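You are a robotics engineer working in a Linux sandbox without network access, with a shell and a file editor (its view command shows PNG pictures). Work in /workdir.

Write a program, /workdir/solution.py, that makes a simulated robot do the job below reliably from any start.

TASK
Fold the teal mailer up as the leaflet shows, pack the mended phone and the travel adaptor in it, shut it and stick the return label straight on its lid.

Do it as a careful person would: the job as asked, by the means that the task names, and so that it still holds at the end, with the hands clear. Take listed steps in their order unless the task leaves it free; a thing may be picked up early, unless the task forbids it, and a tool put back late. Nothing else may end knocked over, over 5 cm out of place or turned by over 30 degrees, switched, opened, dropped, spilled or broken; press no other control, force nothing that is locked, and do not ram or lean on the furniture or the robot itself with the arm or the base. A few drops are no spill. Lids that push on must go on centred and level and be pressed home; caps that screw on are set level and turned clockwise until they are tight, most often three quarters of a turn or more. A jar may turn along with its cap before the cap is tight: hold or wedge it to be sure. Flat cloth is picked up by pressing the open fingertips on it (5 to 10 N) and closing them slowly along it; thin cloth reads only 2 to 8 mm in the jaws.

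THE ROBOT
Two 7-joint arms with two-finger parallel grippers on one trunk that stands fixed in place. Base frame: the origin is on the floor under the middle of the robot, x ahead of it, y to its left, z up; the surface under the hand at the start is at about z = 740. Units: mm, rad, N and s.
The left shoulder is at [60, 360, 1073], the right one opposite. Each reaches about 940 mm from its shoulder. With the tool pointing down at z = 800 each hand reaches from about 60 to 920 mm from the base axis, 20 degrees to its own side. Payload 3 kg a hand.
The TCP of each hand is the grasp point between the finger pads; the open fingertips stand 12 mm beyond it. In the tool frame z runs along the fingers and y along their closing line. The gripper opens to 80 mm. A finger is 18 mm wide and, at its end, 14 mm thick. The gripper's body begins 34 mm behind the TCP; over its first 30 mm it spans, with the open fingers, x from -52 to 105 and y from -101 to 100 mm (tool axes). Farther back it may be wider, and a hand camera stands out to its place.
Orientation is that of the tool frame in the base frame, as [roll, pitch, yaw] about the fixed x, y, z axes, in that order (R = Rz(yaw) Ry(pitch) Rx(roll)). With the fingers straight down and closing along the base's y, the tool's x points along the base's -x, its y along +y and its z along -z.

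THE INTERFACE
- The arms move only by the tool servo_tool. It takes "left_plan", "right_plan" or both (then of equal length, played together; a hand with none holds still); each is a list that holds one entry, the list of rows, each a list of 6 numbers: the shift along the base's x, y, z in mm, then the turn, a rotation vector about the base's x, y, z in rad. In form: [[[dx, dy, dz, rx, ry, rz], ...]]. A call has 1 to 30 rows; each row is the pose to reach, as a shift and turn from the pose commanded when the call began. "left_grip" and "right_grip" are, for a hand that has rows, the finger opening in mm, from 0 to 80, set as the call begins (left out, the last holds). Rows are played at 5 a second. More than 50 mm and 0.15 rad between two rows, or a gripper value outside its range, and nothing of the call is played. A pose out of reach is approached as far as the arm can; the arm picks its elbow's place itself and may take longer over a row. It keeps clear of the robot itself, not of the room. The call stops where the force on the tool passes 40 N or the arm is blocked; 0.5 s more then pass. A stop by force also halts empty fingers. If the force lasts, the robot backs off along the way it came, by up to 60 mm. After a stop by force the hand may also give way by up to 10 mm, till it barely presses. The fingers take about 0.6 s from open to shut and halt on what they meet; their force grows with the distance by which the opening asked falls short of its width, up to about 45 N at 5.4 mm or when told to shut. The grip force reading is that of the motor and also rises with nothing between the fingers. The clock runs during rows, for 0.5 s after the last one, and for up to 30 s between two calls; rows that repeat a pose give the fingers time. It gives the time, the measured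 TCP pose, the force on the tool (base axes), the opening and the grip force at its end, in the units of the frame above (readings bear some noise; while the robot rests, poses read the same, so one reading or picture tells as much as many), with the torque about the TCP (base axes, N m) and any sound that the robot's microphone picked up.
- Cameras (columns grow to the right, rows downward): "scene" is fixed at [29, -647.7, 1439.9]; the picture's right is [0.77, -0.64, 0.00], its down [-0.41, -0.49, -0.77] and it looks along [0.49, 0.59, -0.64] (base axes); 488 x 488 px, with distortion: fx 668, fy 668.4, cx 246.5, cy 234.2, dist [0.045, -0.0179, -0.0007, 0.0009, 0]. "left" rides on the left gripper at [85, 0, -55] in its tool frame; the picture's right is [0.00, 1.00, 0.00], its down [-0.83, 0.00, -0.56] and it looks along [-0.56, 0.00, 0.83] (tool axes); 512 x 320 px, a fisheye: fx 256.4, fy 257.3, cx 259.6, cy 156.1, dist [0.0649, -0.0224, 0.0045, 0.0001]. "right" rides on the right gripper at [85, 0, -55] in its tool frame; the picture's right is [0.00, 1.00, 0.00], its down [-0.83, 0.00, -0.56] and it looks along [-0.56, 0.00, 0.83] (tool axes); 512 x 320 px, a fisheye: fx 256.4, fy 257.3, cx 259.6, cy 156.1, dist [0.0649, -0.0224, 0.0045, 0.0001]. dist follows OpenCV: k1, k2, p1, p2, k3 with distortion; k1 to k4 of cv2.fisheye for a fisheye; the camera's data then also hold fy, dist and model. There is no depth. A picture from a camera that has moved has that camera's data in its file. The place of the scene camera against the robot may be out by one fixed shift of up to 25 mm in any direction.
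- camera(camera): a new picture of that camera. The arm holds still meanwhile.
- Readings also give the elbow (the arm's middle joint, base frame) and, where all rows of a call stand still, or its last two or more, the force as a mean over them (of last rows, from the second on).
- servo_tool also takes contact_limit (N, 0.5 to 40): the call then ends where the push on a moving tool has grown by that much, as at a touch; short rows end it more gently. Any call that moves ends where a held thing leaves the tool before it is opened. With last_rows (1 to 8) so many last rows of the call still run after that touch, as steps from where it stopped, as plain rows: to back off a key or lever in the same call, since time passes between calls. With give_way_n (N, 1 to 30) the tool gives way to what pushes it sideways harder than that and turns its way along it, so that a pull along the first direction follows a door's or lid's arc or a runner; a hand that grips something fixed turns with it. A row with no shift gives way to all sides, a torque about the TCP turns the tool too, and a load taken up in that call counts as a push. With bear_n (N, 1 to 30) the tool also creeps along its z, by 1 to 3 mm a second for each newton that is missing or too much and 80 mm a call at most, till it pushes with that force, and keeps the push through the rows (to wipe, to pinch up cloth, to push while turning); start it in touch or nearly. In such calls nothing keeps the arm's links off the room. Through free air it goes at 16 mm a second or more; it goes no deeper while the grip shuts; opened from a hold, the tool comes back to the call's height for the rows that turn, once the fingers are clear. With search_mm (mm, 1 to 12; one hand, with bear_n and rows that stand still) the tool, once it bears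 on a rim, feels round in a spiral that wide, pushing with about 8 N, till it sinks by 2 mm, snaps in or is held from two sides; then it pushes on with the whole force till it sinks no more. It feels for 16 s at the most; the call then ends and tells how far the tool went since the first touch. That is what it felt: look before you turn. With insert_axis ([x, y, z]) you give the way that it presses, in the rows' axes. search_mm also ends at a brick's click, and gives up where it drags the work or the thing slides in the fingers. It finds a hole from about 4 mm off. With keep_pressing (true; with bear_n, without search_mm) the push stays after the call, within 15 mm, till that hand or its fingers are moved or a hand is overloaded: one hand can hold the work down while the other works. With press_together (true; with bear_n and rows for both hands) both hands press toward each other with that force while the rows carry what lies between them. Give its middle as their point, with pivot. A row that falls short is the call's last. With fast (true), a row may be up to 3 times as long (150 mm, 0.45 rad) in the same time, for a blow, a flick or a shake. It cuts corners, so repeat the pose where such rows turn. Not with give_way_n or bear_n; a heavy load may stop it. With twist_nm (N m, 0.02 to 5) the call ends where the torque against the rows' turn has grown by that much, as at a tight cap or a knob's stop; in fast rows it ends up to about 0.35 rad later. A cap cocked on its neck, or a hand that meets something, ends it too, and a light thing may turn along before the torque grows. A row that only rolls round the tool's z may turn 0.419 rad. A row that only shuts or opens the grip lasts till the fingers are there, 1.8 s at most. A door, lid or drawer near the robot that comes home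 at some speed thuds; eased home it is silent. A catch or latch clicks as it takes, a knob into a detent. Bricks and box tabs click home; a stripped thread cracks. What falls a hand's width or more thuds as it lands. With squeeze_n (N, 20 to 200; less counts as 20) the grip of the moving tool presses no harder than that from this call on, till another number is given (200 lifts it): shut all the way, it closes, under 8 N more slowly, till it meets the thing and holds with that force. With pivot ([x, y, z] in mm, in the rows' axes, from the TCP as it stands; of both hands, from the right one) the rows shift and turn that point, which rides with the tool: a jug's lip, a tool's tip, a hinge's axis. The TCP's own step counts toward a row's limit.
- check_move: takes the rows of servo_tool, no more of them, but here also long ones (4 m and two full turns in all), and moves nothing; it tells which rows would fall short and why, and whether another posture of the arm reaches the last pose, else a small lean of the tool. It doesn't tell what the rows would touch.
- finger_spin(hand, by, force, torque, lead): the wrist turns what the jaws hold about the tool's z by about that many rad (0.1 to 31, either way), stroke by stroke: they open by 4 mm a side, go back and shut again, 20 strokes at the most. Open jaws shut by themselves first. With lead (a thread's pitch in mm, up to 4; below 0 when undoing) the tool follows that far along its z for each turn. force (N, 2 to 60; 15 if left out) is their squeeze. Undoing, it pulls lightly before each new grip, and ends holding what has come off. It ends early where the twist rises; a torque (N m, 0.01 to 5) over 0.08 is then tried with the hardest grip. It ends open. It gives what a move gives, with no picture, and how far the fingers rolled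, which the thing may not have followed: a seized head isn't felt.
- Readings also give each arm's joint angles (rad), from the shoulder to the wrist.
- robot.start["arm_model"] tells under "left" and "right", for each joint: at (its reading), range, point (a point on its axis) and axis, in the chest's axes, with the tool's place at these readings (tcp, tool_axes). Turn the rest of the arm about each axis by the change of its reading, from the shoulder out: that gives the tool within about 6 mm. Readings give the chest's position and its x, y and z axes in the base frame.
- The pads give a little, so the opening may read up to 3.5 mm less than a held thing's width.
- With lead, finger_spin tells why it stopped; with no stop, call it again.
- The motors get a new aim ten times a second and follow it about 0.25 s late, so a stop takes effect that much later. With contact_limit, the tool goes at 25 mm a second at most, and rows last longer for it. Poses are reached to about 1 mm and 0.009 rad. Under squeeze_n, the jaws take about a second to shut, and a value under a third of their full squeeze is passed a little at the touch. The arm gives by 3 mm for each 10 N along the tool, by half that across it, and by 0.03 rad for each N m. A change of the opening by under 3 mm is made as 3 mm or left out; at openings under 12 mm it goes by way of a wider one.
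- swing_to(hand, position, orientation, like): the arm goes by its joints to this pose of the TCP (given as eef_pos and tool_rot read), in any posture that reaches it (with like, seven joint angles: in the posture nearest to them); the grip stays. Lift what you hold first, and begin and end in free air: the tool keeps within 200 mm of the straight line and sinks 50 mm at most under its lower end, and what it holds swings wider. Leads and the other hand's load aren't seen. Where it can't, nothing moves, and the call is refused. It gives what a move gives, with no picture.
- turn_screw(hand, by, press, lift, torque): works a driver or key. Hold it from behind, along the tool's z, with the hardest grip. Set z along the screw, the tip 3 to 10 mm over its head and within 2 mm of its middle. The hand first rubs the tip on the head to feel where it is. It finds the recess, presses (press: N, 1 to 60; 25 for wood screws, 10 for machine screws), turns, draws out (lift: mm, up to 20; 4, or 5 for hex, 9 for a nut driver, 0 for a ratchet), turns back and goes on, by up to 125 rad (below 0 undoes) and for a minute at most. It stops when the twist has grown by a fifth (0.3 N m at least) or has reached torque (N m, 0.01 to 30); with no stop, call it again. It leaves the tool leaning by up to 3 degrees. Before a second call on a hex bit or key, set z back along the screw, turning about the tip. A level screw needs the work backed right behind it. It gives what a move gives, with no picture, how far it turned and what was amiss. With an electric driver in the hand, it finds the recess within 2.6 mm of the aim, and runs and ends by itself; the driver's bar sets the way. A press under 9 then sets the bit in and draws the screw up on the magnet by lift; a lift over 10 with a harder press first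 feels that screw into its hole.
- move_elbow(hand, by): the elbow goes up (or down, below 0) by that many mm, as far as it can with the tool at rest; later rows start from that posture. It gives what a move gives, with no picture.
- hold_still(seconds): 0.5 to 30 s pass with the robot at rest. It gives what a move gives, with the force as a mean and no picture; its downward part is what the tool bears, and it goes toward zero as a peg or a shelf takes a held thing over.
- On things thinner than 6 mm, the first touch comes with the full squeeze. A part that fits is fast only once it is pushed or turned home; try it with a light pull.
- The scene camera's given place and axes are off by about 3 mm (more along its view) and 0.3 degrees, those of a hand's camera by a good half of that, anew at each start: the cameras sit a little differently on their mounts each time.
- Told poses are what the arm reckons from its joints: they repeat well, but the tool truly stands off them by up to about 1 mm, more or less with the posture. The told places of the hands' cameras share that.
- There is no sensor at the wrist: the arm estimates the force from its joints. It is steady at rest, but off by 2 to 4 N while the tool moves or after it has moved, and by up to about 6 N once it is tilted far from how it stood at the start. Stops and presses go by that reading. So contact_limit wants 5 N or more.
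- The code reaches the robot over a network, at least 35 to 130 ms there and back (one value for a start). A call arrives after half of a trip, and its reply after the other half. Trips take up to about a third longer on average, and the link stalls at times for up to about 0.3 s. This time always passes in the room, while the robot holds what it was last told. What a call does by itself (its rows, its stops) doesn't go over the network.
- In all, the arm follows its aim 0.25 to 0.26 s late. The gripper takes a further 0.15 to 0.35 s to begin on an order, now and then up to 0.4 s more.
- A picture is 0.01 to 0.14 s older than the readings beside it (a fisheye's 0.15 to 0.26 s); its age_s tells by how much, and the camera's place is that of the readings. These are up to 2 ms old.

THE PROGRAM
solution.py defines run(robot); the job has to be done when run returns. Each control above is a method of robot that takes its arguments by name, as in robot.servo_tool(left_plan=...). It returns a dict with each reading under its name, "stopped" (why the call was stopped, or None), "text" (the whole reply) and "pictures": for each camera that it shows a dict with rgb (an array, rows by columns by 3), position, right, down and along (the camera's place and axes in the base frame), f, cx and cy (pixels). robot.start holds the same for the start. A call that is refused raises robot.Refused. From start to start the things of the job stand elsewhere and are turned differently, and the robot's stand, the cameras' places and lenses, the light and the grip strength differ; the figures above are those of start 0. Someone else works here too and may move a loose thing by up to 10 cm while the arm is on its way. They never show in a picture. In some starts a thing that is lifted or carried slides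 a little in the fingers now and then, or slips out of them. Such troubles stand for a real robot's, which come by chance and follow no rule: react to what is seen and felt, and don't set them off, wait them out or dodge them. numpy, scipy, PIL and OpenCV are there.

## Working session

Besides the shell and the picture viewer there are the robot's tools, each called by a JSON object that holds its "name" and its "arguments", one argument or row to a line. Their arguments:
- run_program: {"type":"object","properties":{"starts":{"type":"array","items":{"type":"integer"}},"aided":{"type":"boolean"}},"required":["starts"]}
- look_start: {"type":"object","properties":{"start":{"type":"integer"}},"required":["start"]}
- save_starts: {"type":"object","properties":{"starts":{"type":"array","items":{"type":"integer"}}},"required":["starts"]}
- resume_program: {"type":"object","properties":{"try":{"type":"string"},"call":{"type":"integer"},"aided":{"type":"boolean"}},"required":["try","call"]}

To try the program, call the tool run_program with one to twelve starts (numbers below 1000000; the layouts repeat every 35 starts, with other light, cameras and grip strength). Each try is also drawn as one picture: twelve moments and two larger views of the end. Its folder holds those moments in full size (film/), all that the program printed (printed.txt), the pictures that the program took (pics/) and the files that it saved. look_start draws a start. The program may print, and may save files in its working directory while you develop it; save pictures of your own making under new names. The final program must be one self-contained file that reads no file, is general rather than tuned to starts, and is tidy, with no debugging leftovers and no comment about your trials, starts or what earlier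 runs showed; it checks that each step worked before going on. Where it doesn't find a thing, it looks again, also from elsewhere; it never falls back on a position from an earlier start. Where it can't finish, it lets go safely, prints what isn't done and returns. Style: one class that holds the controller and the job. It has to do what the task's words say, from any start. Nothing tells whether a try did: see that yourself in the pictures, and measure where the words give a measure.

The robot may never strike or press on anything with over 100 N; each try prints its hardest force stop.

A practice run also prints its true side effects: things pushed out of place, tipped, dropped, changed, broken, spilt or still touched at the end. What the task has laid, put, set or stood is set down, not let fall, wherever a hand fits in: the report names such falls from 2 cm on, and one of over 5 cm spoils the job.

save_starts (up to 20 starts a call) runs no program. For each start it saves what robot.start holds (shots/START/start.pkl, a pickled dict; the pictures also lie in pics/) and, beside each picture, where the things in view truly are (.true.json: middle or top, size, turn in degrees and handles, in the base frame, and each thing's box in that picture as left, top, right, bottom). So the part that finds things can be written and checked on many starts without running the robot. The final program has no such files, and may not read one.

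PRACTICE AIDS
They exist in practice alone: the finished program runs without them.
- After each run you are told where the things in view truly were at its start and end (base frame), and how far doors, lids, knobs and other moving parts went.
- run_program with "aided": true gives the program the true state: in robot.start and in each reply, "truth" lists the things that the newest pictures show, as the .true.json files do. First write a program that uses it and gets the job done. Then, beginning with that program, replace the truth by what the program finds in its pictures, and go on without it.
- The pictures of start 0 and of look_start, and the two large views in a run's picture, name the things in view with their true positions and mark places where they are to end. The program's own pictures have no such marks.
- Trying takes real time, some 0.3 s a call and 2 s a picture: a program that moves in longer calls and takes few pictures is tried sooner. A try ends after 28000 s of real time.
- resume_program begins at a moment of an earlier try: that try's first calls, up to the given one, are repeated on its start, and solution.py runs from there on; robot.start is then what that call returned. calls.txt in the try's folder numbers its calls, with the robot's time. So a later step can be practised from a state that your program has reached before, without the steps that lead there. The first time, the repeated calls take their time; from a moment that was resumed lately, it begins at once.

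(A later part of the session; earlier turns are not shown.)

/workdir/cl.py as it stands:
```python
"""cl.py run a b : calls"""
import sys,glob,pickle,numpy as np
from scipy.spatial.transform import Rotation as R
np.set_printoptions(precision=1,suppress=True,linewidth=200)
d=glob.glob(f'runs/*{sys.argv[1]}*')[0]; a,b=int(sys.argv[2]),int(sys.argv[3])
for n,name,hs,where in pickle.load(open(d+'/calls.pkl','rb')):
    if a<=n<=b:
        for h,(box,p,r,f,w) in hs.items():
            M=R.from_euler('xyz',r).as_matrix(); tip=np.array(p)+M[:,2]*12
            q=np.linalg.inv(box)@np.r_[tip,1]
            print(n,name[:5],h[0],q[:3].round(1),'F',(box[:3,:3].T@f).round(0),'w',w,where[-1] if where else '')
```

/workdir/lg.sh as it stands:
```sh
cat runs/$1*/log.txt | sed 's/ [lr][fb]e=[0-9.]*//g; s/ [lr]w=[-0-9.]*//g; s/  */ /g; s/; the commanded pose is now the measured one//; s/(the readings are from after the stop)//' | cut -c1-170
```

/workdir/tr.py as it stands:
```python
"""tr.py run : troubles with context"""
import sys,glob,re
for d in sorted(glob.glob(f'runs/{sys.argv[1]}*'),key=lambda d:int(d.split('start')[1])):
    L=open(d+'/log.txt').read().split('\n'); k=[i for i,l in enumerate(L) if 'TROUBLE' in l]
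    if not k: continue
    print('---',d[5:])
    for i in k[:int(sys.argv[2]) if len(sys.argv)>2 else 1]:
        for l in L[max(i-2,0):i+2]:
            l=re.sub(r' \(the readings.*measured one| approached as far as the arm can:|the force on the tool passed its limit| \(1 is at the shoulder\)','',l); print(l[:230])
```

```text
truly, at the start (base frame, mm): teal mailer middle [627.0, 129.0, 741.0], turned -161.0 degrees; mended phone middle [738.0, 386.0, 748.0], turned -52.0 degrees; teal mailer inside top [628.0, 126.0, 743.0], turned -161.0 degrees; travel adaptor middle [432.0, 356.0, 751.0], turned -173.0 degrees; return label middle [591.0, -208.0, 815.0], turned -98.0 degrees; teal mailer right back ear middle [552.0, 17.0, 741.0], turned to 0.0 degrees (shut 90.0, open 0.0); teal mailer right lid wing middle [587.0, -59.0, 741.0], turned to 0.0 degrees (shut 90.0, open 0.0); teal mailer right inner wall middle [449.0, 67.0, 741.0], turned to -0.0 degrees (shut 90.0, open 0.0); teal mailer right wall top middle [481.0, 78.0, 741.0], turned to -0.0 degrees (shut 90.0, open 0.0); teal mailer right outer wall middle [514.0, 90.0, 741.0], turned to -0.0 degrees (shut 90.0, open 0.0); label feeder middle [642.0, -215.0, 777.0], turned -98.0 degrees; teal mailer lid middle [681.0, -26.0, 741.0], turned to -0.0 degrees (shut 90.0, open 0.0); teal mailer back wall middle [654.0, 51.0, 741.0], turned to -0.0 degrees (shut 90.0, open 0.0); teal mailer right front ear middle [498.0, 171.0, 741.0], turned to -0.0 degrees (shut 90.0, open 0.0); teal mailer tuck flap middle [707.0, -99.0, 741.0], turned to -0.0 degrees (shut 90.0, open 0.0); teal mailer front wall middle [599.0, 207.0, 741.0], turned to 0.0 degrees (shut 90.0, open 0.0)
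truly, at the end (base frame, mm): teal mailer middle [585.0, 71.0, 741.0], turned -113.0 degrees; travel adaptor middle [594.0, 104.0, 770.0], turned -21.0 degrees; return label middle [591.0, -208.0, 815.0], turned -98.0 degrees; teal mailer tuck flap middle [535.0, 93.0, 854.0], turned to 60.8 degrees (shut 90.0, open 0.0); teal mailer left lid wing middle [612.0, 143.0, 817.0], turned to 91.0 degrees (shut 90.0, open 0.0); teal mailer lid middle [595.0, 67.0, 835.0], turned to 51.1 degrees (shut 90.0, open 0.0); teal mailer left wall top middle [619.0, 149.0, 805.0], turned to 89.9 degrees (shut 90.0, open 0.0); teal mailer left inner wall middle [617.0, 146.0, 774.0], turned to 89.5 degrees (shut 90.0, open 0.0); teal mailer left outer wall middle [620.0, 153.0, 773.0], turned to 89.6 degrees (shut 90.0, open 0.0); teal mailer front wall middle [538.0, 91.0, 773.0], turned to 91.0 degrees (shut 90.0, open 0.0); label feeder middle [642.0, -215.0, 777.0], turned -98.0 degrees; teal mailer right lid wing middle [551.0, 2.0, 817.0], turned to 89.6 degrees (shut 90.0, open 0.0); teal mailer right wall top middle [551.0, -7.0, 805.0], turned to 89.2 degrees (shut 90.0, open 0.0); teal mailer back wall middle [632.0, 51.0, 773.0], turned to 91.2 degrees (shut 90.0, open 0.0); teal mailer right outer wall middle [550.0, -10.0, 773.0], turned to 89.6 degrees (shut 90.0, open 0.0); laptop disk middle [568.0, -525.0, 797.0], turned 0.0 degrees
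truly, parts that move: teal mailer right back ear turns from 90 (shut) to 0 (open) degrees: 0 at the start, -0.8 to 144.3 on the way, 89.5 at the end; teal mailer right lid wing turns from 90 (shut) to 0 (open) degrees: 0 at the start, -17.6 to 172 on the way, 89.6 at the end; teal mailer right inner wall turns from 90 (shut) to 0 (open) degrees: -0 at the start, -0.2 to 109.6 on the way, 90.1 at the end; teal mailer right wall top turns from 90 (shut) to 0 (open) degrees: -0 at the start, -0 to 99.1 on the way, 89.2 at the end; teal mailer right outer wall turns from 90 (shut) to 0 (open) degrees: -0 at the start, -2.1 to 90.4 on the way, 89.6 at the end; teal mailer lid turns from 90 (shut) to 0 (open) degrees: -0 at the start, -66.9 to 85.8 on the way, 51.1 at the end; teal mailer back wall turns from 90 (shut) to 0 (open) degrees: -0 at the start, -0.3 to 137.8 on the way, 91.2 at the end; teal mailer right front ear turns from 90 (shut) to 0 (open) degrees: -0 at the start, -0.5 to 137.4 on the way, 89.5 at the end
Trouble while trying to shut the lid: stopped in row 5 (right hand): the force on the tool passed its limit at 47 N (the readings are from after the stop); the commanded pose is now the measured one
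Trouble while trying to shut the lid: the left hand has missed the card
Trouble while trying to shut the lid: stopped in row 5 (left hand): the force on the tool passed its limit at 62 N (the readings are from after the stop); the commanded pose is now the measured one
Not done: shut the lid, stick the label on

start 21: the program ran to its end; ended at 1170 s after 729 calls; force stops 2, the hardest at 40 N; side effects: none; picture: runs/134_start21/film.png
truly, at the start (base frame, mm): teal mailer middle [559.0, 129.0, 741.0], turned 122.0 degrees; mended phone middle [621.0, 339.0, 748.0], turned -28.0 degrees; teal mailer inside top [556.0, 127.0, 743.0], turned 122.0 degrees; travel adaptor middle [745.0, 147.0, 751.0], turned 94.0 degrees; return label middle [478.0, -394.0, 815.0], turned -60.0 degrees; teal mailer right wall top middle [477.0, 261.0, 741.0], turned to -0.0 degrees (shut 90.0, open 0.0); teal mailer right inner wall middle [459.0, 289.0, 741.0], turned to -0.0 degrees (shut 90.0, open 0.0); teal mailer right outer wall middle [495.0, 231.0, 741.0], turned to -0.0 degrees (shut 90.0, open 0.0); teal mailer right back ear middle [433.0, 177.0, 741.0], turned to 0.0 degrees (shut 90.0, open 0.0); teal mailer right front ear middle [571.0, 264.0, 741.0], turned to -0.0 degrees (shut 90.0, open 0.0); teal mailer right lid wing middle [367.0, 127.0, 741.0], turned to 0.0 degrees (shut 90.0, open 0.0); teal mailer back wall middle [488.0, 85.0, 741.0], turned to -0.0 degrees (shut 90.0, open 0.0); label feeder middle [522.0, -369.0, 777.0], turned -60.0 degrees; teal mailer left inner wall middle [659.0, -31.0, 741.0], turned to -0.0 degrees (shut 90.0, open 0.0); teal mailer front wall middle [629.0, 173.0, 741.0], turned to 0.0 degrees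 (shut 90.0, open 0.0); teal mailer left wall top middle [641.0, -2.0, 741.0], turned to -0.0 degrees (shut 90.0, open 0.0)
truly, at the end (base frame, mm): teal mailer middle [528.0, 77.0, 741.0], turned -91.0 degrees; return label middle [528.0, 56.0, 804.0], turned -91.0 degrees; label feeder middle [520.0, -370.0, 777.0], turned -60.0 degrees; teal mailer left wall top middle [531.0, 162.0, 805.0], turned to 89.8 degrees (shut 90.0, open 0.0); teal mailer left outer wall middle [531.0, 165.0, 773.0], turned to 89.6 degrees (shut 90.0, open 0.0); teal mailer left lid wing middle [532.0, 153.0, 779.0], turned to 91.5 degrees (shut 90.0, open 0.0); teal mailer left inner wall middle [530.0, 158.0, 774.0], turned to 89.5 degrees (shut 90.0, open 0.0); teal mailer right wall top middle [526.0, -8.0, 805.0], turned to 90.4 degrees (shut 90.0, open 0.0); teal mailer lid middle [529.0, 77.0, 802.0], turned to 91.5 degrees (shut 90.0, open 0.0); teal mailer right outer wall middle [526.0, -12.0, 773.0], turned to 89.6 degrees (shut 90.0, open 0.0); teal mailer right inner wall middle [526.0, -5.0, 774.0], turned to 89.0 degrees (shut 90.0, open 0.0); teal mailer right lid wing middle [528.0, 0.0, 779.0], turned to 89.7 degrees (shut 90.0, open 0.0); teal mailer back wall middle [579.0, 76.0, 773.0], turned to 91.2 degrees (shut 90.0, open 0.0); teal mailer front wall middle [477.0, 78.0, 773.0], turned to 89.2 degrees (shut 90.0, open 0.0); teal mailer tuck flap middle [480.0, 78.0, 772.0], turned to 88.1 degrees (shut 90.0, open 0.0); laptop disk middle [518.0, -575.0, 797.0], turned 0.0 degrees
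truly, parts that move: teal mailer right wall top turns from 90 (shut) to 0 (open) degrees: -0 at the start, -0 to 99.1 on the way, 90.4 at the end; teal mailer right inner wall turns from 90 (shut) to 0 (open) degrees: -0 at the start, -0 to 110.7 on the way, 89 at the end; teal mailer right outer wall turns from 90 (shut) to 0 (open) degrees: -0 at the start, -1.7 to 90.4 on the way, 89.6 at the end; teal mailer right back ear turns from 90 (shut) to 0 (open) degrees: 0 at the start, -0.8 to 143.6 on the way, 89.5 at the end; teal mailer right front ear turns from 90 (shut) to 0 (open) degrees: -0 at the start, -0.5 to 136.1 on the way, 89.4 at the end; teal mailer right lid wing turns from 90 (shut) to 0 (open) degrees: 0 at the start, -16.1 to 172 on the way, 89.7 at the end; teal mailer back wall turns from 90 (shut) to 0 (open) degrees: -0 at the start, -0 to 137.6 on the way, 91.2 at the end; teal mailer left inner wall turns from 90 (shut) to 0 (open) degrees: -0 at the start, -0.1 to 109.4 on the way, 89.5 at the end
The mailer is folded, packed, shut and labelled.

start 1: the program ran to its end; ended at 1167 s after 715 calls; force stops 4, the hardest at 55 N; side effects: none; picture: runs/134_start1/film.png
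truly, at the start (base frame, mm): teal mailer middle [680.0, 85.0, 741.0], turned 14.0 degrees; mended phone middle [718.0, 457.0, 748.0], turned 59.0 degrees; teal mailer inside top [679.0, 89.0, 743.0], turned 14.0 degrees; travel adaptor middle [578.0, 438.0, 751.0], turned 134.0 degrees; return label middle [664.0, -221.0, 815.0], turned -106.0 degrees; teal mailer left inner wall middle [497.0, 38.0, 741.0], turned to -0.0 degrees (shut 90.0, open 0.0); teal mailer left wall top middle [530.0, 46.0, 741.0], turned to -0.0 degrees (shut 90.0, open 0.0); teal mailer left front ear middle [596.0, -21.0, 741.0], turned to -0.0 degrees (shut 90.0, open 0.0); teal mailer left outer wall middle [564.0, 55.0, 741.0], turned to -0.0 degrees (shut 90.0, open 0.0); teal mailer left back ear middle [556.0, 137.0, 741.0], turned to 0.0 degrees (shut 90.0, open 0.0); teal mailer tuck flap middle [620.0, 319.0, 741.0], turned to -0.0 degrees (shut 90.0, open 0.0); teal mailer front wall middle [701.0, 5.0, 741.0], turned to 0.0 degrees (shut 90.0, open 0.0); teal mailer lid middle [639.0, 244.0, 741.0], turned to -0.0 degrees (shut 90.0, open 0.0); teal mailer left lid wing middle [542.0, 219.0, 741.0], turned to 0.0 degrees (shut 90.0, open 0.0); teal mailer back wall middle [659.0, 165.0, 741.0], turned to -0.0 degrees (shut 90.0, open 0.0); label feeder middle [713.0, -235.0, 777.0], turned -106.0 degrees
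truly, at the end (base frame, mm): teal mailer middle [532.0, 96.0, 741.0], turned -92.0 degrees; return label middle [531.0, 77.0, 804.0], turned -91.0 degrees; teal mailer left wall top middle [536.0, 181.0, 805.0], turned to 89.0 degrees (shut 90.0, open 0.0); teal mailer left outer wall middle [536.0, 184.0, 773.0], turned to 89.6 degrees (shut 90.0, open 0.0); teal mailer left lid wing middle [537.0, 173.0, 779.0], turned to 90.7 degrees (shut 90.0, open 0.0); teal mailer left inner wall middle [536.0, 177.0, 774.0], turned to 90.3 degrees (shut 90.0, open 0.0); label feeder middle [712.0, -234.0, 777.0], turned -105.0 degrees; teal mailer lid middle [533.0, 96.0, 802.0], turned to 91.5 degrees (shut 90.0, open 0.0); teal mailer right wall top middle [529.0, 11.0, 805.0], turned to 89.2 degrees (shut 90.0, open 0.0); teal mailer front wall middle [480.0, 98.0, 773.0], turned to 89.2 degrees (shut 90.0, open 0.0); teal mailer tuck flap middle [483.0, 98.0, 772.0], turned to 88.1 degrees (shut 90.0, open 0.0); teal mailer back wall middle [583.0, 94.0, 773.0], turned to 91.2 degrees (shut 90.0, open 0.0); teal mailer right outer wall middle [529.0, 7.0, 773.0], turned to 89.6 degrees (shut 90.0, open 0.0); teal mailer right inner wall middle [529.0, 15.0, 774.0], turned to 90.2 degrees (shut 90.0, open 0.0); teal mailer right lid wing middle [531.0, 19.0, 779.0], turned to 90.2 degrees (shut 90.0, open 0.0); laptop disk middle [618.0, -525.0, 797.0], turned 0.0 degrees
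truly, parts that move: teal mailer left inner wall turns from 90 (shut) to 0 (open) degrees: -0 at the start, -0 to 110.7 on the way, 90.3 at the end; teal mailer left wall top turns from 90 (shut) to 0 (open) degrees: -0 at the start, -0 to 99.6 on the way, 89 at the end; teal mailer left front ear turns from 90 (shut) to 0 (open) degrees: -0 at the start, -0.5 to 144.6 on the way, 89.4 at the end; teal mailer left outer wall turns from 90 (shut) to 0 (open) degrees: -0 at the start, -0 to 90.4 on the way, 89.6 at the end; teal mailer left back ear turns from 90 (shut) to 0 (open) degrees: 0 at the start, 0 to 145 on the way, 89.5 at the end; teal mailer tuck flap turns from 90 (shut) to 0 (open) degrees: -0 at the start, -0 to 120.4 on the way, 88.1 at the end; teal mailer front wall turns from 90 (shut) to 0 (open) degrees: 0 at the start, -0.6 to 124 on the way, 89.2 at the end; teal mailer lid turns from 90 (shut) to 0 (open) degrees: -0 at the start, -66 to 91.5 on the way, 91.5 at the end
The mailer is folded, packed, shut and labelled.

start 2: the program ran to its end; ended at 1124 s after 695 calls; force stops 1, the hardest at 51 N; side effects: none; picture: runs/134_start2/film.png
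truly, at the start (base frame, mm): teal mailer middle [641.0, 75.0, 741.0], turned 173.0 degrees; mended phone middle [602.0, 456.0, 748.0], turned 102.0 degrees; teal mailer inside top [641.0, 71.0, 743.0], turned 173.0 degrees; travel adaptor middle [751.0, 308.0, 751.0], turned -15.0 degrees; return label middle [608.0, -263.0, 815.0], turned -122.0 degrees; teal mailer tuck flap middle [612.0, -166.0, 741.0], turned to -0.0 degrees (shut 90.0, open 0.0); label feeder middle [651.0, -290.0, 777.0], turned -122.0 degrees; teal mailer lid middle [622.0, -89.0, 741.0], turned to -0.0 degrees (shut 90.0, open 0.0); teal mailer right lid wing middle [522.0, -76.0, 741.0], turned to 0.0 degrees (shut 90.0, open 0.0); teal mailer left lid wing middle [721.0, -100.0, 741.0], turned to 0.0 degrees (shut 90.0, open 0.0); teal mailer back wall middle [631.0, -8.0, 741.0], turned to -0.0 degrees (shut 90.0, open 0.0); teal mailer right back ear middle [525.0, 7.0, 741.0], turned to 0.0 degrees (shut 90.0, open 0.0); teal mailer left back ear middle [738.0, -19.0, 741.0], turned to 0.0 degrees (shut 90.0, open 0.0); teal mailer right front ear middle [544.0, 169.0, 741.0], turned to -0.0 degrees (shut 90.0, open 0.0); teal mailer right outer wall middle [522.0, 89.0, 741.0], turned to -0.0 degrees (shut 90.0, open 0.0); teal mailer front wall middle [651.0, 157.0, 741.0], turned to 0.0 degrees (shut 90.0, open 0.0)
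truly, at the end (base frame, mm): teal mailer middle [530.0, 75.0, 741.0], turned -92.0 degrees; return label middle [527.0, 56.0, 804.0], turned -92.0 degrees; label feeder middle [651.0, -290.0, 777.0], turned -122.0 degrees; teal mailer left wall top middle [533.0, 161.0, 804.0], turned to 92.4 degrees (shut 90.0, open 0.0); teal mailer left outer wall middle [533.0, 164.0, 773.0], turned to 89.6 degrees (shut 90.0, open 0.0); teal mailer left lid wing middle [534.0, 152.0, 779.0], turned to 90.8 degrees (shut 90.0, open 0.0); teal mailer left inner wall middle [533.0, 157.0, 774.0], turned to 87.0 degrees (shut 90.0, open 0.0); teal mailer left front ear middle [504.0, 162.0, 772.0], turned to 89.4 degrees (shut 90.0, open 0.0); teal mailer right wall top middle [527.0, -10.0, 805.0], turned to 87.6 degrees (shut 90.0, open 0.0); teal mailer lid middle [530.0, 75.0, 802.0], turned to 91.5 degrees (shut 90.0, open 0.0); laptop disk middle [568.0, -525.0, 797.0], turned 0.0 degrees; teal mailer right outer wall middle [526.0, -13.0, 773.0], turned to 89.6 degrees (shut 90.0, open 0.0); teal mailer right inner wall middle [527.0, -6.0, 774.0], turned to 91.7 degrees (shut 90.0, open 0.0); teal mailer right lid wing middle [528.0, -2.0, 779.0], turned to 89.8 degrees (shut 90.0, open 0.0); teal mailer back wall middle [581.0, 74.0, 773.0], turned to 91.2 degrees (shut 90.0, open 0.0); teal mailer front wall middle [478.0, 77.0, 773.0], turned to 89.2 degrees (shut 90.0, open 0.0)
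truly, parts that move: teal mailer tuck flap turns from 90 (shut) to 0 (open) degrees: -0 at the start, -0 to 120.4 on the way, 88.1 at the end; teal mailer lid turns from 90 (shut) to 0 (open) degrees: -0 at the start, -66.1 to 91.5 on the way, 91.5 at the end; teal mailer right lid wing turns from 90 (shut) to 0 (open) degrees: 0 at the start, -15.7 to 172 on the way, 89.8 at the end; teal mailer left lid wing turns from 90 (shut) to 0 (open) degrees: 0 at the start, -16.8 to 172 on the way, 90.8 at the end; teal mailer back wall turns from 90 (shut) to 0 (open) degrees: -0 at the start, -0.1 to 137.3 on the way, 91.2 at the end; teal mailer right back ear turns from 90 (shut) to 0 (open) degrees: 0 at the start, -0.7 to 142.3 on the way, 89.5 at the end; teal mailer left back ear turns from 90 (shut) to 0 (open) degrees: 0 at the start, 0 to 143.5 on the way, 89.5 at the end; teal mailer right front ear turns from 90 (shut) to 0 (open) degrees: -0 at the start, -0.4 to 135.7 on the way, 89.4 at the end
The mailer is folded, packed, shut and labelled.

start 3: the program ran to its end; ended at 1166 s after 686 calls; force stops 3, the hardest at 53 N; side effects: none; picture: runs/134_start3/film.png
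truly, at the start (base frame, mm): teal mailer middle [554.0, -30.0, 741.0], turned -59.0 degrees; mended phone middle [822.0, 317.0, 748.0], turned 156.0 degrees; teal mailer inside top [557.0, -27.0, 743.0], turned -59.0 degrees; travel adaptor middle [475.0, 297.0, 751.0], turned -22.0 degrees; return label middle [673.0, -296.0, 815.0], turned -97.0 degrees; teal mailer left lid wing middle [643.0, 141.0, 741.0], turned to 0.0 degrees (shut 90.0, open 0.0); teal mailer right front ear middle [539.0, -164.0, 741.0], turned to -0.0 degrees (shut 90.0, open 0.0); teal mailer left back ear middle [569.0, 105.0, 741.0], turned to 0.0 degrees (shut 90.0, open 0.0); teal mailer right outer wall middle [616.0, -132.0, 741.0], turned to -0.0 degrees (shut 90.0, open 0.0); teal mailer front wall middle [483.0, -72.0, 741.0], turned to 0.0 degrees (shut 90.0, open 0.0); teal mailer right wall top middle [633.0, -162.0, 741.0], turned to -0.0 degrees (shut 90.0, open 0.0); teal mailer left inner wall middle [457.0, 132.0, 741.0], turned to -0.0 degrees (shut 90.0, open 0.0); teal mailer left wall top middle [474.0, 103.0, 741.0], turned to -0.0 degrees (shut 90.0, open 0.0); teal mailer right inner wall middle [651.0, -191.0, 741.0], turned to -0.0 degrees (shut 90.0, open 0.0); teal mailer left outer wall middle [492.0, 73.0, 741.0], turned to -0.0 degrees (shut 90.0, open 0.0); teal mailer right back ear middle [679.0, -80.0, 741.0], turned to 0.0 degrees (shut 90.0, open 0.0)
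truly, at the end (base frame, mm): teal mailer middle [531.0, 76.0, 741.0], turned -91.0 degrees; return label middle [529.0, 56.0, 804.0], turned -92.0 degrees; teal mailer left wall top middle [533.0, 161.0, 805.0], turned to 89.6 degrees (shut 90.0, open 0.0); teal mailer left outer wall middle [533.0, 165.0, 773.0], turned to 89.6 degrees (shut 90.0, open 0.0); teal mailer left lid wing middle [534.0, 152.0, 779.0], turned to 93.1 degrees (shut 90.0, open 0.0); teal mailer left inner wall middle [533.0, 157.0, 774.0], turned to 89.8 degrees (shut 90.0, open 0.0); teal mailer left front ear middle [504.0, 162.0, 772.0], turned to 89.4 degrees (shut 90.0, open 0.0); label feeder middle [722.0, -301.0, 777.0], turned -96.0 degrees; teal mailer right wall top middle [528.0, -9.0, 805.0], turned to 89.8 degrees (shut 90.0, open 0.0); teal mailer lid middle [531.0, 76.0, 802.0], turned to 91.5 degrees (shut 90.0, open 0.0); teal mailer right outer wall middle [528.0, -12.0, 773.0], turned to 89.6 degrees (shut 90.0, open 0.0); teal mailer right inner wall middle [529.0, -5.0, 774.0], turned to 89.5 degrees (shut 90.0, open 0.0); teal mailer right lid wing middle [530.0, -1.0, 779.0], turned to 90.1 degrees (shut 90.0, open 0.0); teal mailer back wall middle [582.0, 75.0, 773.0], turned to 91.2 degrees (shut 90.0, open 0.0); teal mailer front wall middle [479.0, 77.0, 773.0], turned to 89.2 degrees (shut 90.0, open 0.0); teal mailer tuck flap middle [482.0, 77.0, 772.0], turned to 88.1 degrees (shut 90.0, open 0.0)
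truly, parts that move: teal mailer left lid wing turns from 90 (shut) to 0 (open) degrees: 0 at the start, -16.3 to 172 on the way, 93.1 at the end; teal mailer right front ear turns from 90 (shut) to 0 (open) degrees: -0 at the start, -0.5 to 135.8 on the way, 89.4 at the end; teal mailer left back ear turns from 90 (shut) to 0 (open) degrees: 0 at the start, 0 to 143.2 on the way, 89.5 at the end; teal mailer right outer wall turns from 90 (shut) to 0 (open) degrees: -0 at the start, -1.4 to 90.4 on the way, 89.6 at the end; teal mailer front wall turns from 90 (shut) to 0 (open) degrees: 0 at the start, 0 to 123.9 on the way, 89.2 at the end; teal mailer right wall top turns from 90 (shut) to 0 (open) degrees: -0 at the start, -0.1 to 91.6 on the way, 89.8 at the end; teal mailer left inner wall turns from 90 (shut) to 0 (open) degrees: -0 at the start, -0.9 to 111.2 on the way, 89.8 at the end; teal mailer left wall top turns from 90 (shut) to 0 (open) degrees: -0 at the start, -0 to 99.4 on the way, 89.6 at the end
The mailer is folded, packed, shut and labelled.

start 5: the program ran to its end; ended at 1160 s after 685 calls; force stops 3, the hardest at 56 N; side effects: none; picture: runs/134_start5/film.png
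truly, at the start (base frame, mm): teal mailer middle [574.0, -74.0, 741.0], turned -124.0 degrees; mended phone middle [592.0, 206.0, 748.0], turned -99.0 degrees; teal mailer inside top [578.0, -77.0, 743.0], turned -124.0 degrees; travel adaptor middle [720.0, 185.0, 751.0], turned -52.0 degrees; return label middle [720.0, -391.0, 815.0], turned -55.0 degrees; teal mailer right inner wall middle [468.0, -230.0, 741.0], turned to -0.0 degrees (shut 90.0, open 0.0); teal mailer right wall top middle [487.0, -202.0, 741.0], turned to -0.0 degrees (shut 90.0, open 0.0); teal mailer right outer wall middle [507.0, -174.0, 741.0], turned to -0.0 degrees (shut 90.0, open 0.0); teal mailer right back ear middle [581.0, -209.0, 741.0], turned to 0.0 degrees (shut 90.0, open 0.0); teal mailer right front ear middle [447.0, -117.0, 741.0], turned to -0.0 degrees (shut 90.0, open 0.0); teal mailer right lid wing middle [654.0, -250.0, 741.0], turned to 0.0 degrees (shut 90.0, open 0.0); teal mailer back wall middle [643.0, -121.0, 741.0], turned to -0.0 degrees (shut 90.0, open 0.0); teal mailer front wall middle [506.0, -28.0, 741.0], turned to 0.0 degrees (shut 90.0, open 0.0); teal mailer lid middle [710.0, -167.0, 741.0], turned to -0.0 degrees (shut 90.0, open 0.0); teal mailer left inner wall middle [681.0, 82.0, 741.0], turned to -0.0 degrees (shut 90.0, open 0.0); teal mailer left wall top middle [662.0, 54.0, 741.0], turned to -0.0 degrees (shut 90.0, open 0.0)
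truly, at the end (base frame, mm): teal mailer middle [530.0, 71.0, 741.0], turned -92.0 degrees; return label middle [530.0, 52.0, 804.0], turned -92.0 degrees; teal mailer left wall top middle [533.0, 156.0, 805.0], turned to 89.9 degrees (shut 90.0, open 0.0); teal mailer left outer wall middle [533.0, 159.0, 773.0], turned to 89.6 degrees (shut 90.0, open 0.0); teal mailer left lid wing middle [535.0, 147.0, 779.0], turned to 92.8 degrees (shut 90.0, open 0.0); teal mailer left inner wall middle [533.0, 152.0, 774.0], turned to 89.4 degrees (shut 90.0, open 0.0); teal mailer left front ear middle [504.0, 157.0, 772.0], turned to 89.4 degrees (shut 90.0, open 0.0); teal mailer right wall top middle [527.0, -14.0, 805.0], turned to 88.6 degrees (shut 90.0, open 0.0); label feeder middle [761.0, -361.0, 777.0], turned -55.0 degrees; teal mailer lid middle [531.0, 71.0, 802.0], turned to 91.5 degrees (shut 90.0, open 0.0); teal mailer right outer wall middle [527.0, -18.0, 773.0], turned to 89.6 degrees (shut 90.0, open 0.0); teal mailer right inner wall middle [527.0, -11.0, 774.0], turned to 90.7 degrees (shut 90.0, open 0.0); teal mailer right lid wing middle [529.0, -6.0, 779.0], turned to 90.2 degrees (shut 90.0, open 0.0); teal mailer back wall middle [581.0, 69.0, 773.0], turned to 91.2 degrees (shut 90.0, open 0.0); teal mailer front wall middle [478.0, 73.0, 773.0], turned to 89.2 degrees (shut 90.0, open 0.0); teal mailer tuck flap middle [481.0, 73.0, 772.0], turned to 88.1 degrees (shut 90.0, open 0.0)
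truly, parts that move: teal mailer right inner wall turns from 90 (shut) to 0 (open) degrees: -0 at the start, -0.1 to 112 on the way, 90.7 at the end; teal mailer right wall top turns from 90 (shut) to 0 (open) degrees: -0 at the start, -0 to 89.1 on the way, 88.6 at the end; teal mailer right outer wall turns from 90 (shut) to 0 (open) degrees: -0 at the start, -1.6 to 90.4 on the way, 89.6 at the end; teal mailer right back ear turns from 90 (shut) to 0 (open) degrees: 0 at the start, -0.5 to 144.7 on the way, 89.5 at the end; teal mailer right front ear turns from 90 (shut) to 0 (open) degrees: -0 at the start, -0.7 to 134.6 on the way, 89.4 at the end; teal mailer right lid wing turns from 90 (shut) to 0 (open) degrees: 0 at the start, -15.9 to 172 on the way, 90.2 at the end; teal mailer back wall turns from 90 (shut) to 0 (open) degrees: -0 at the start, -0.8 to 137.1 on the way, 91.2 at the end; teal mailer front wall turns from 90 (shut) to 0 (open) degrees: 0 at the start, 0 to 123.8 on the way, 89.2 at the end
The mailer is folded, packed, shut and labelled.

start 6: the program ran to its end; ended at 521 s after 332 calls; force stops 0; side effects: none; picture: runs/134_start6/film.png
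truly, at the start (base frame, mm): teal mailer middle [597.0, -81.0, 741.0], turned 152.0 degrees; mended phone middle [626.0, 383.0, 748.0], turned 11.0 degrees; teal mailer inside top [595.0, -84.0, 743.0], turned 152.0 degrees; travel adaptor middle [593.0, 245.0, 751.0], turned 172.0 degrees; return label middle [670.0, -384.0, 815.0], turned -75.0 degrees; label feeder middle [719.0, -371.0, 777.0], turned -75.0 degrees; teal mailer left back ear middle [653.0, -204.0, 741.0], turned to 0.0 degrees (shut 90.0, open 0.0); teal mailer left lid wing middle [607.0, -273.0, 741.0], turned to 0.0 degrees (shut 90.0, open 0.0); teal mailer left outer wall middle [702.0, -138.0, 741.0], turned to -0.0 degrees (shut 90.0, open 0.0); teal mailer left wall top middle [733.0, -155.0, 741.0], turned to -0.0 degrees (shut 90.0, open 0.0); teal mailer back wall middle [557.0, -154.0, 741.0], turned to -0.0 degrees (shut 90.0, open 0.0); teal mailer lid middle [519.0, -225.0, 741.0], turned to -0.0 degrees (shut 90.0, open 0.0); teal mailer left inner wall middle [763.0, -171.0, 741.0], turned to -0.0 degrees (shut 90.0, open 0.0); teal mailer tuck flap middle [482.0, -293.0, 741.0], turned to -0.0 degrees (shut 90.0, open 0.0); teal mailer left front ear middle [730.0, -60.0, 741.0], turned to -0.0 degrees (shut 90.0, open 0.0); teal mailer right lid wing middle [431.0, -177.0, 741.0], turned to 0.0 degrees (shut 90.0, open 0.0)
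truly, at the end (base frame, mm): teal mailer middle [549.0, 135.0, 741.0], turned -95.0 degrees; mended phone middle [818.0, 388.0, 748.0], turned 0.0 degrees; teal mailer inside top [553.0, 134.0, 743.0], turned -95.0 degrees; travel adaptor middle [714.0, 426.0, 751.0], turned -180.0 degrees; return label middle [670.0, -384.0, 815.0], turned -75.0 degrees; teal mailer tuck flap middle [665.0, 125.0, 921.0], turned to 0.1 degrees (shut 90.0, open 0.0); teal mailer left lid wing middle [648.0, 227.0, 847.0], turned to -3.3 degrees (shut 90.0, open 0.0); teal mailer lid middle [638.0, 127.0, 848.0], turned to -0.5 degrees (shut 90.0, open 0.0); teal mailer left front ear middle [487.0, 228.0, 774.0], turned to 82.0 degrees (shut 90.0, open 0.0); teal mailer left back ear middle [596.0, 218.0, 777.0], turned to 84.0 degrees (shut 90.0, open 0.0); teal mailer front wall middle [469.0, 141.0, 755.0], turned to 24.8 degrees (shut 90.0, open 0.0); teal mailer right lid wing middle [632.0, 28.0, 847.0], turned to -5.2 degrees (shut 90.0, open 0.0); teal mailer back wall middle [611.0, 130.0, 771.0], turned to 70.5 degrees (shut 90.0, open 0.0); teal mailer left outer wall middle [559.0, 254.0, 742.0], turned to 0.2 degrees (shut 90.0, open 0.0); teal mailer right inner wall middle [536.0, -24.0, 813.0], turned to 1.3 degrees (shut 90.0, open 0.0); teal mailer left wall top middle [562.0, 289.0, 742.0], turned to -0.0 degrees (shut 90.0, open 0.0)
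truly, parts that move: teal mailer left back ear turns from 90 (shut) to 0 (open) degrees: 0 at the start, 0 to 144.8 on the way, 84 at the end; teal mailer left lid wing turns from 90 (shut) to 0 (open) degrees: 0 at the start, -15.4 to 2.7 on the way, -3.3 at the end; teal mailer left outer wall turns from 90 (shut) to 0 (open) degrees: -0 at the start, -0 to 4.6 on the way, 0.2 at the end; teal mailer left wall top turns from 90 (shut) to 0 (open) degrees: -0 at the start, -0 to -0 on the way, -0 at the end; teal mailer back wall turns from 90 (shut) to 0 (open) degrees: -0 at the start, -0.3 to 137.1 on the way, 70.5 at the end; teal mailer lid turns from 90 (shut) to 0 (open) degrees: -0 at the start, -1.2 to 3.7 on the way, -0.5 at the end; teal mailer left inner wall turns from 90 (shut) to 0 (open) degrees: -0 at the start, -0 to -0 on the way, -0 at the end; teal mailer tuck flap turns from 90 (shut) to 0 (open) degrees: -0 at the start, -0 to 0.1 on the way, 0.1 at the end
Trouble while trying to lock the right wall: the left hand has missed the card
Trouble while trying to lock the right wall: the left hand has missed the card
Trouble while trying to lock the right wall: the left hand has missed the card
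Not done: lock the right wall, lock the left wall, open the lid wide, pack the phone, pack the adaptor, fold the left wing, fold the right wing, shut the lid, stick the label on
```

```bash
cd /workdir && python3 tr.py 134 1 | cut -c1-200; for s in 22 13; do n=$(grep -m1 TROUBLE runs/134_start$s/log.txt | sed 's/\[\([0-9]*\)\].*/\1/'); python3 cl.py 134_start$s $((n-7)) $n | grep " l " | cut -c1-80; done; sh lg.sh 134_start18 | sed -n '/== shut_lid/,/TROUBLE/p' | cut -c1-150
```

```text
--- 134_start6
[268] measure True 0.90 [0.84, 0.82, 0.76] (-1.8 1.3 0.1) -> (-1.4 0.5 -0.0) right front ear=83/80 right wing=2/-5
[268] == raise_right 435 798
[278] TROUBLE the left hand has missed the card ['raise_right:1296', 'raise_side:1290', 'check_pinch:1085']
[282] state F=70.2 b=69.0 lfe=82.0 lbe=84.1 lw=-3.3 rfe=79.6 (2.8 -16.9 -6.0) l[-52.8 -53.3  35.1] F3 w9 r[174.8 -84.6 150.3] F3 w0
--- 134_start13
[202] measure True 0.88 [0.81, 0.78, 0.71] (0.1 2.0 -0.3) -> (-0.3 1.8 0.1) right front ear=83/78 right wing=1/-5
[202] == raise_right 348 661
[212] TROUBLE the left hand has missed the card ['raise_right:1296', 'raise_side:1290', 'check_pinch:1085']
[216] state F=72.4 b=69.3 lfe=84.2 lbe=83.4 lw=-4.7 rfe=78.3 (-0.3 -8.2 0.1) l[-53.3 -54.   35.2] F1 w9 r[174.2 -84.9 150.6] F2 w0
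--- 134_start18
[614] measure True 0.81 [0.81, 0.81] (1.8 0.2 -0.1) -> (2.3 1.0 -0.0) lid=64/60 flap=119/122
[621] # ['stopped in row 5 (right hand):  at 47 N']
[621] TROUBLE stopped in row 5 (right hand):  at 47 N ['shut_lid:1577', 'move:277', 'go:273']
[625] state F=88.5 b=90.9 l=65.4 K=104.5 lw=91.0 lt=90.0 rfe=89.4 rw=89.6 ro=89.6 rt=89.3 ri=90.1 (1.2 4.0 1.0) l[-248.2    0.2  227.9] F2 w80 r[ 13.9 -43.1  78.9] F2 w62
--- 134_start22
[231] measure True 0.90 [0.83, 0.81, 0.75] (-3.0 -2.7 -0.0) -> (-2.3 -3.3 0.1) right front ear=83/82 right wing=2/-5
[231] == raise_right 384 684
[241] TROUBLE the left hand has missed the card ['raise_right:1296', 'raise_side:1290', 'check_pinch:1085']
[245] state F=69.9 b=70.3 lfe=81.9 lbe=83.3 lw=-3.3 rfe=82.4 (2.0 -19.6 -4.9) l[-53.4 -49.2  35.1] F2 w9 r[175.  -85.3 150. ] F1 w0
--- 134_start31
[559] == shut_lid 959 2089
[573] # ['stopped (right hand): the held thing left the tool; the commanded pose is now the measured one']
[573] TROUBLE stopped (right hand): the held thing left the tool; the commanded pose is now the measured one ['shut_lid:1567', 'reach:415', 'poise:402']
[577] state F=90.0 b=90.7 K=120.2 lw=91.2 lo=89.6 lt=89.2 rw=89.8 ro=89.6 rt=89.4 ri=89.9 (0.2 1.4 0.0) l[-151.3  -29.1  273.2] F1 w0 r[ 14.7  34.8 143.2] F4 w38
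235 servo l [-53.8 -34.   96.3] F [ 1. -0.  1.] w 2.9 raise_side:1281
237 servo l [-53.2 -48.4  35.4] F [-0.  2.  3.] w 3.0 raise_side:1283
240 servo l [-53.4 -49.2  35.1] F [-1. -1. -0.] w 8.9 raise_side:1288
241 servo l [-53.4 -49.2  35.1] F [-1. -1. -0.] w 8.9 raise_side:1289
206 servo l [-53.2 -39.6  96.3] F [ 1. -2. -0.] w 2.8 raise_side:1281
208 servo l [-52.7 -52.8  36. ] F [2. 2. 4.] w 3.4 raise_side:1283
211 servo l [-53.3 -54.   35.2] F [ 1.  0. -1.] w 9.0 raise_side:1288
212 servo l [-53.3 -54.   35.2] F [ 1.  1. -1.] w 9.0 raise_side:1289
[589] == shut_lid 983 2070
[607] measure True 0.76 [] (1.1 1.9 1.1) -> (2.4 1.0 -0.0) lid=26/26 flap=122/123
[608] # ['stopped in row 1 (right hand): the held thing left the tool']
[610] measure True 0.73 [0.73, 0.73] (1.4 1.0 -0.0) -> (2.1 1.2 -0.0) lid=49/47 flap=121/123
[612] measure True 0.85 [0.85, 0.85] (1.1 0.2 -0.0) -> (1.8 1.2 -0.1) lid=64/60 flap=119/122
[614] measure True 0.81 [0.81, 0.81] (1.8 0.2 -0.1) -> (2.3 1.0 -0.0) lid=64/60 flap=119/122
[621] # ['stopped in row 5 (right hand): the force on the tool passed its limit at 47 N ']
[621] TROUBLE stopped in row 5 (right hand): the force on the tool passed its limit at 47 N  ['shut_lid:1577', 'move:277', 'go:273']
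```

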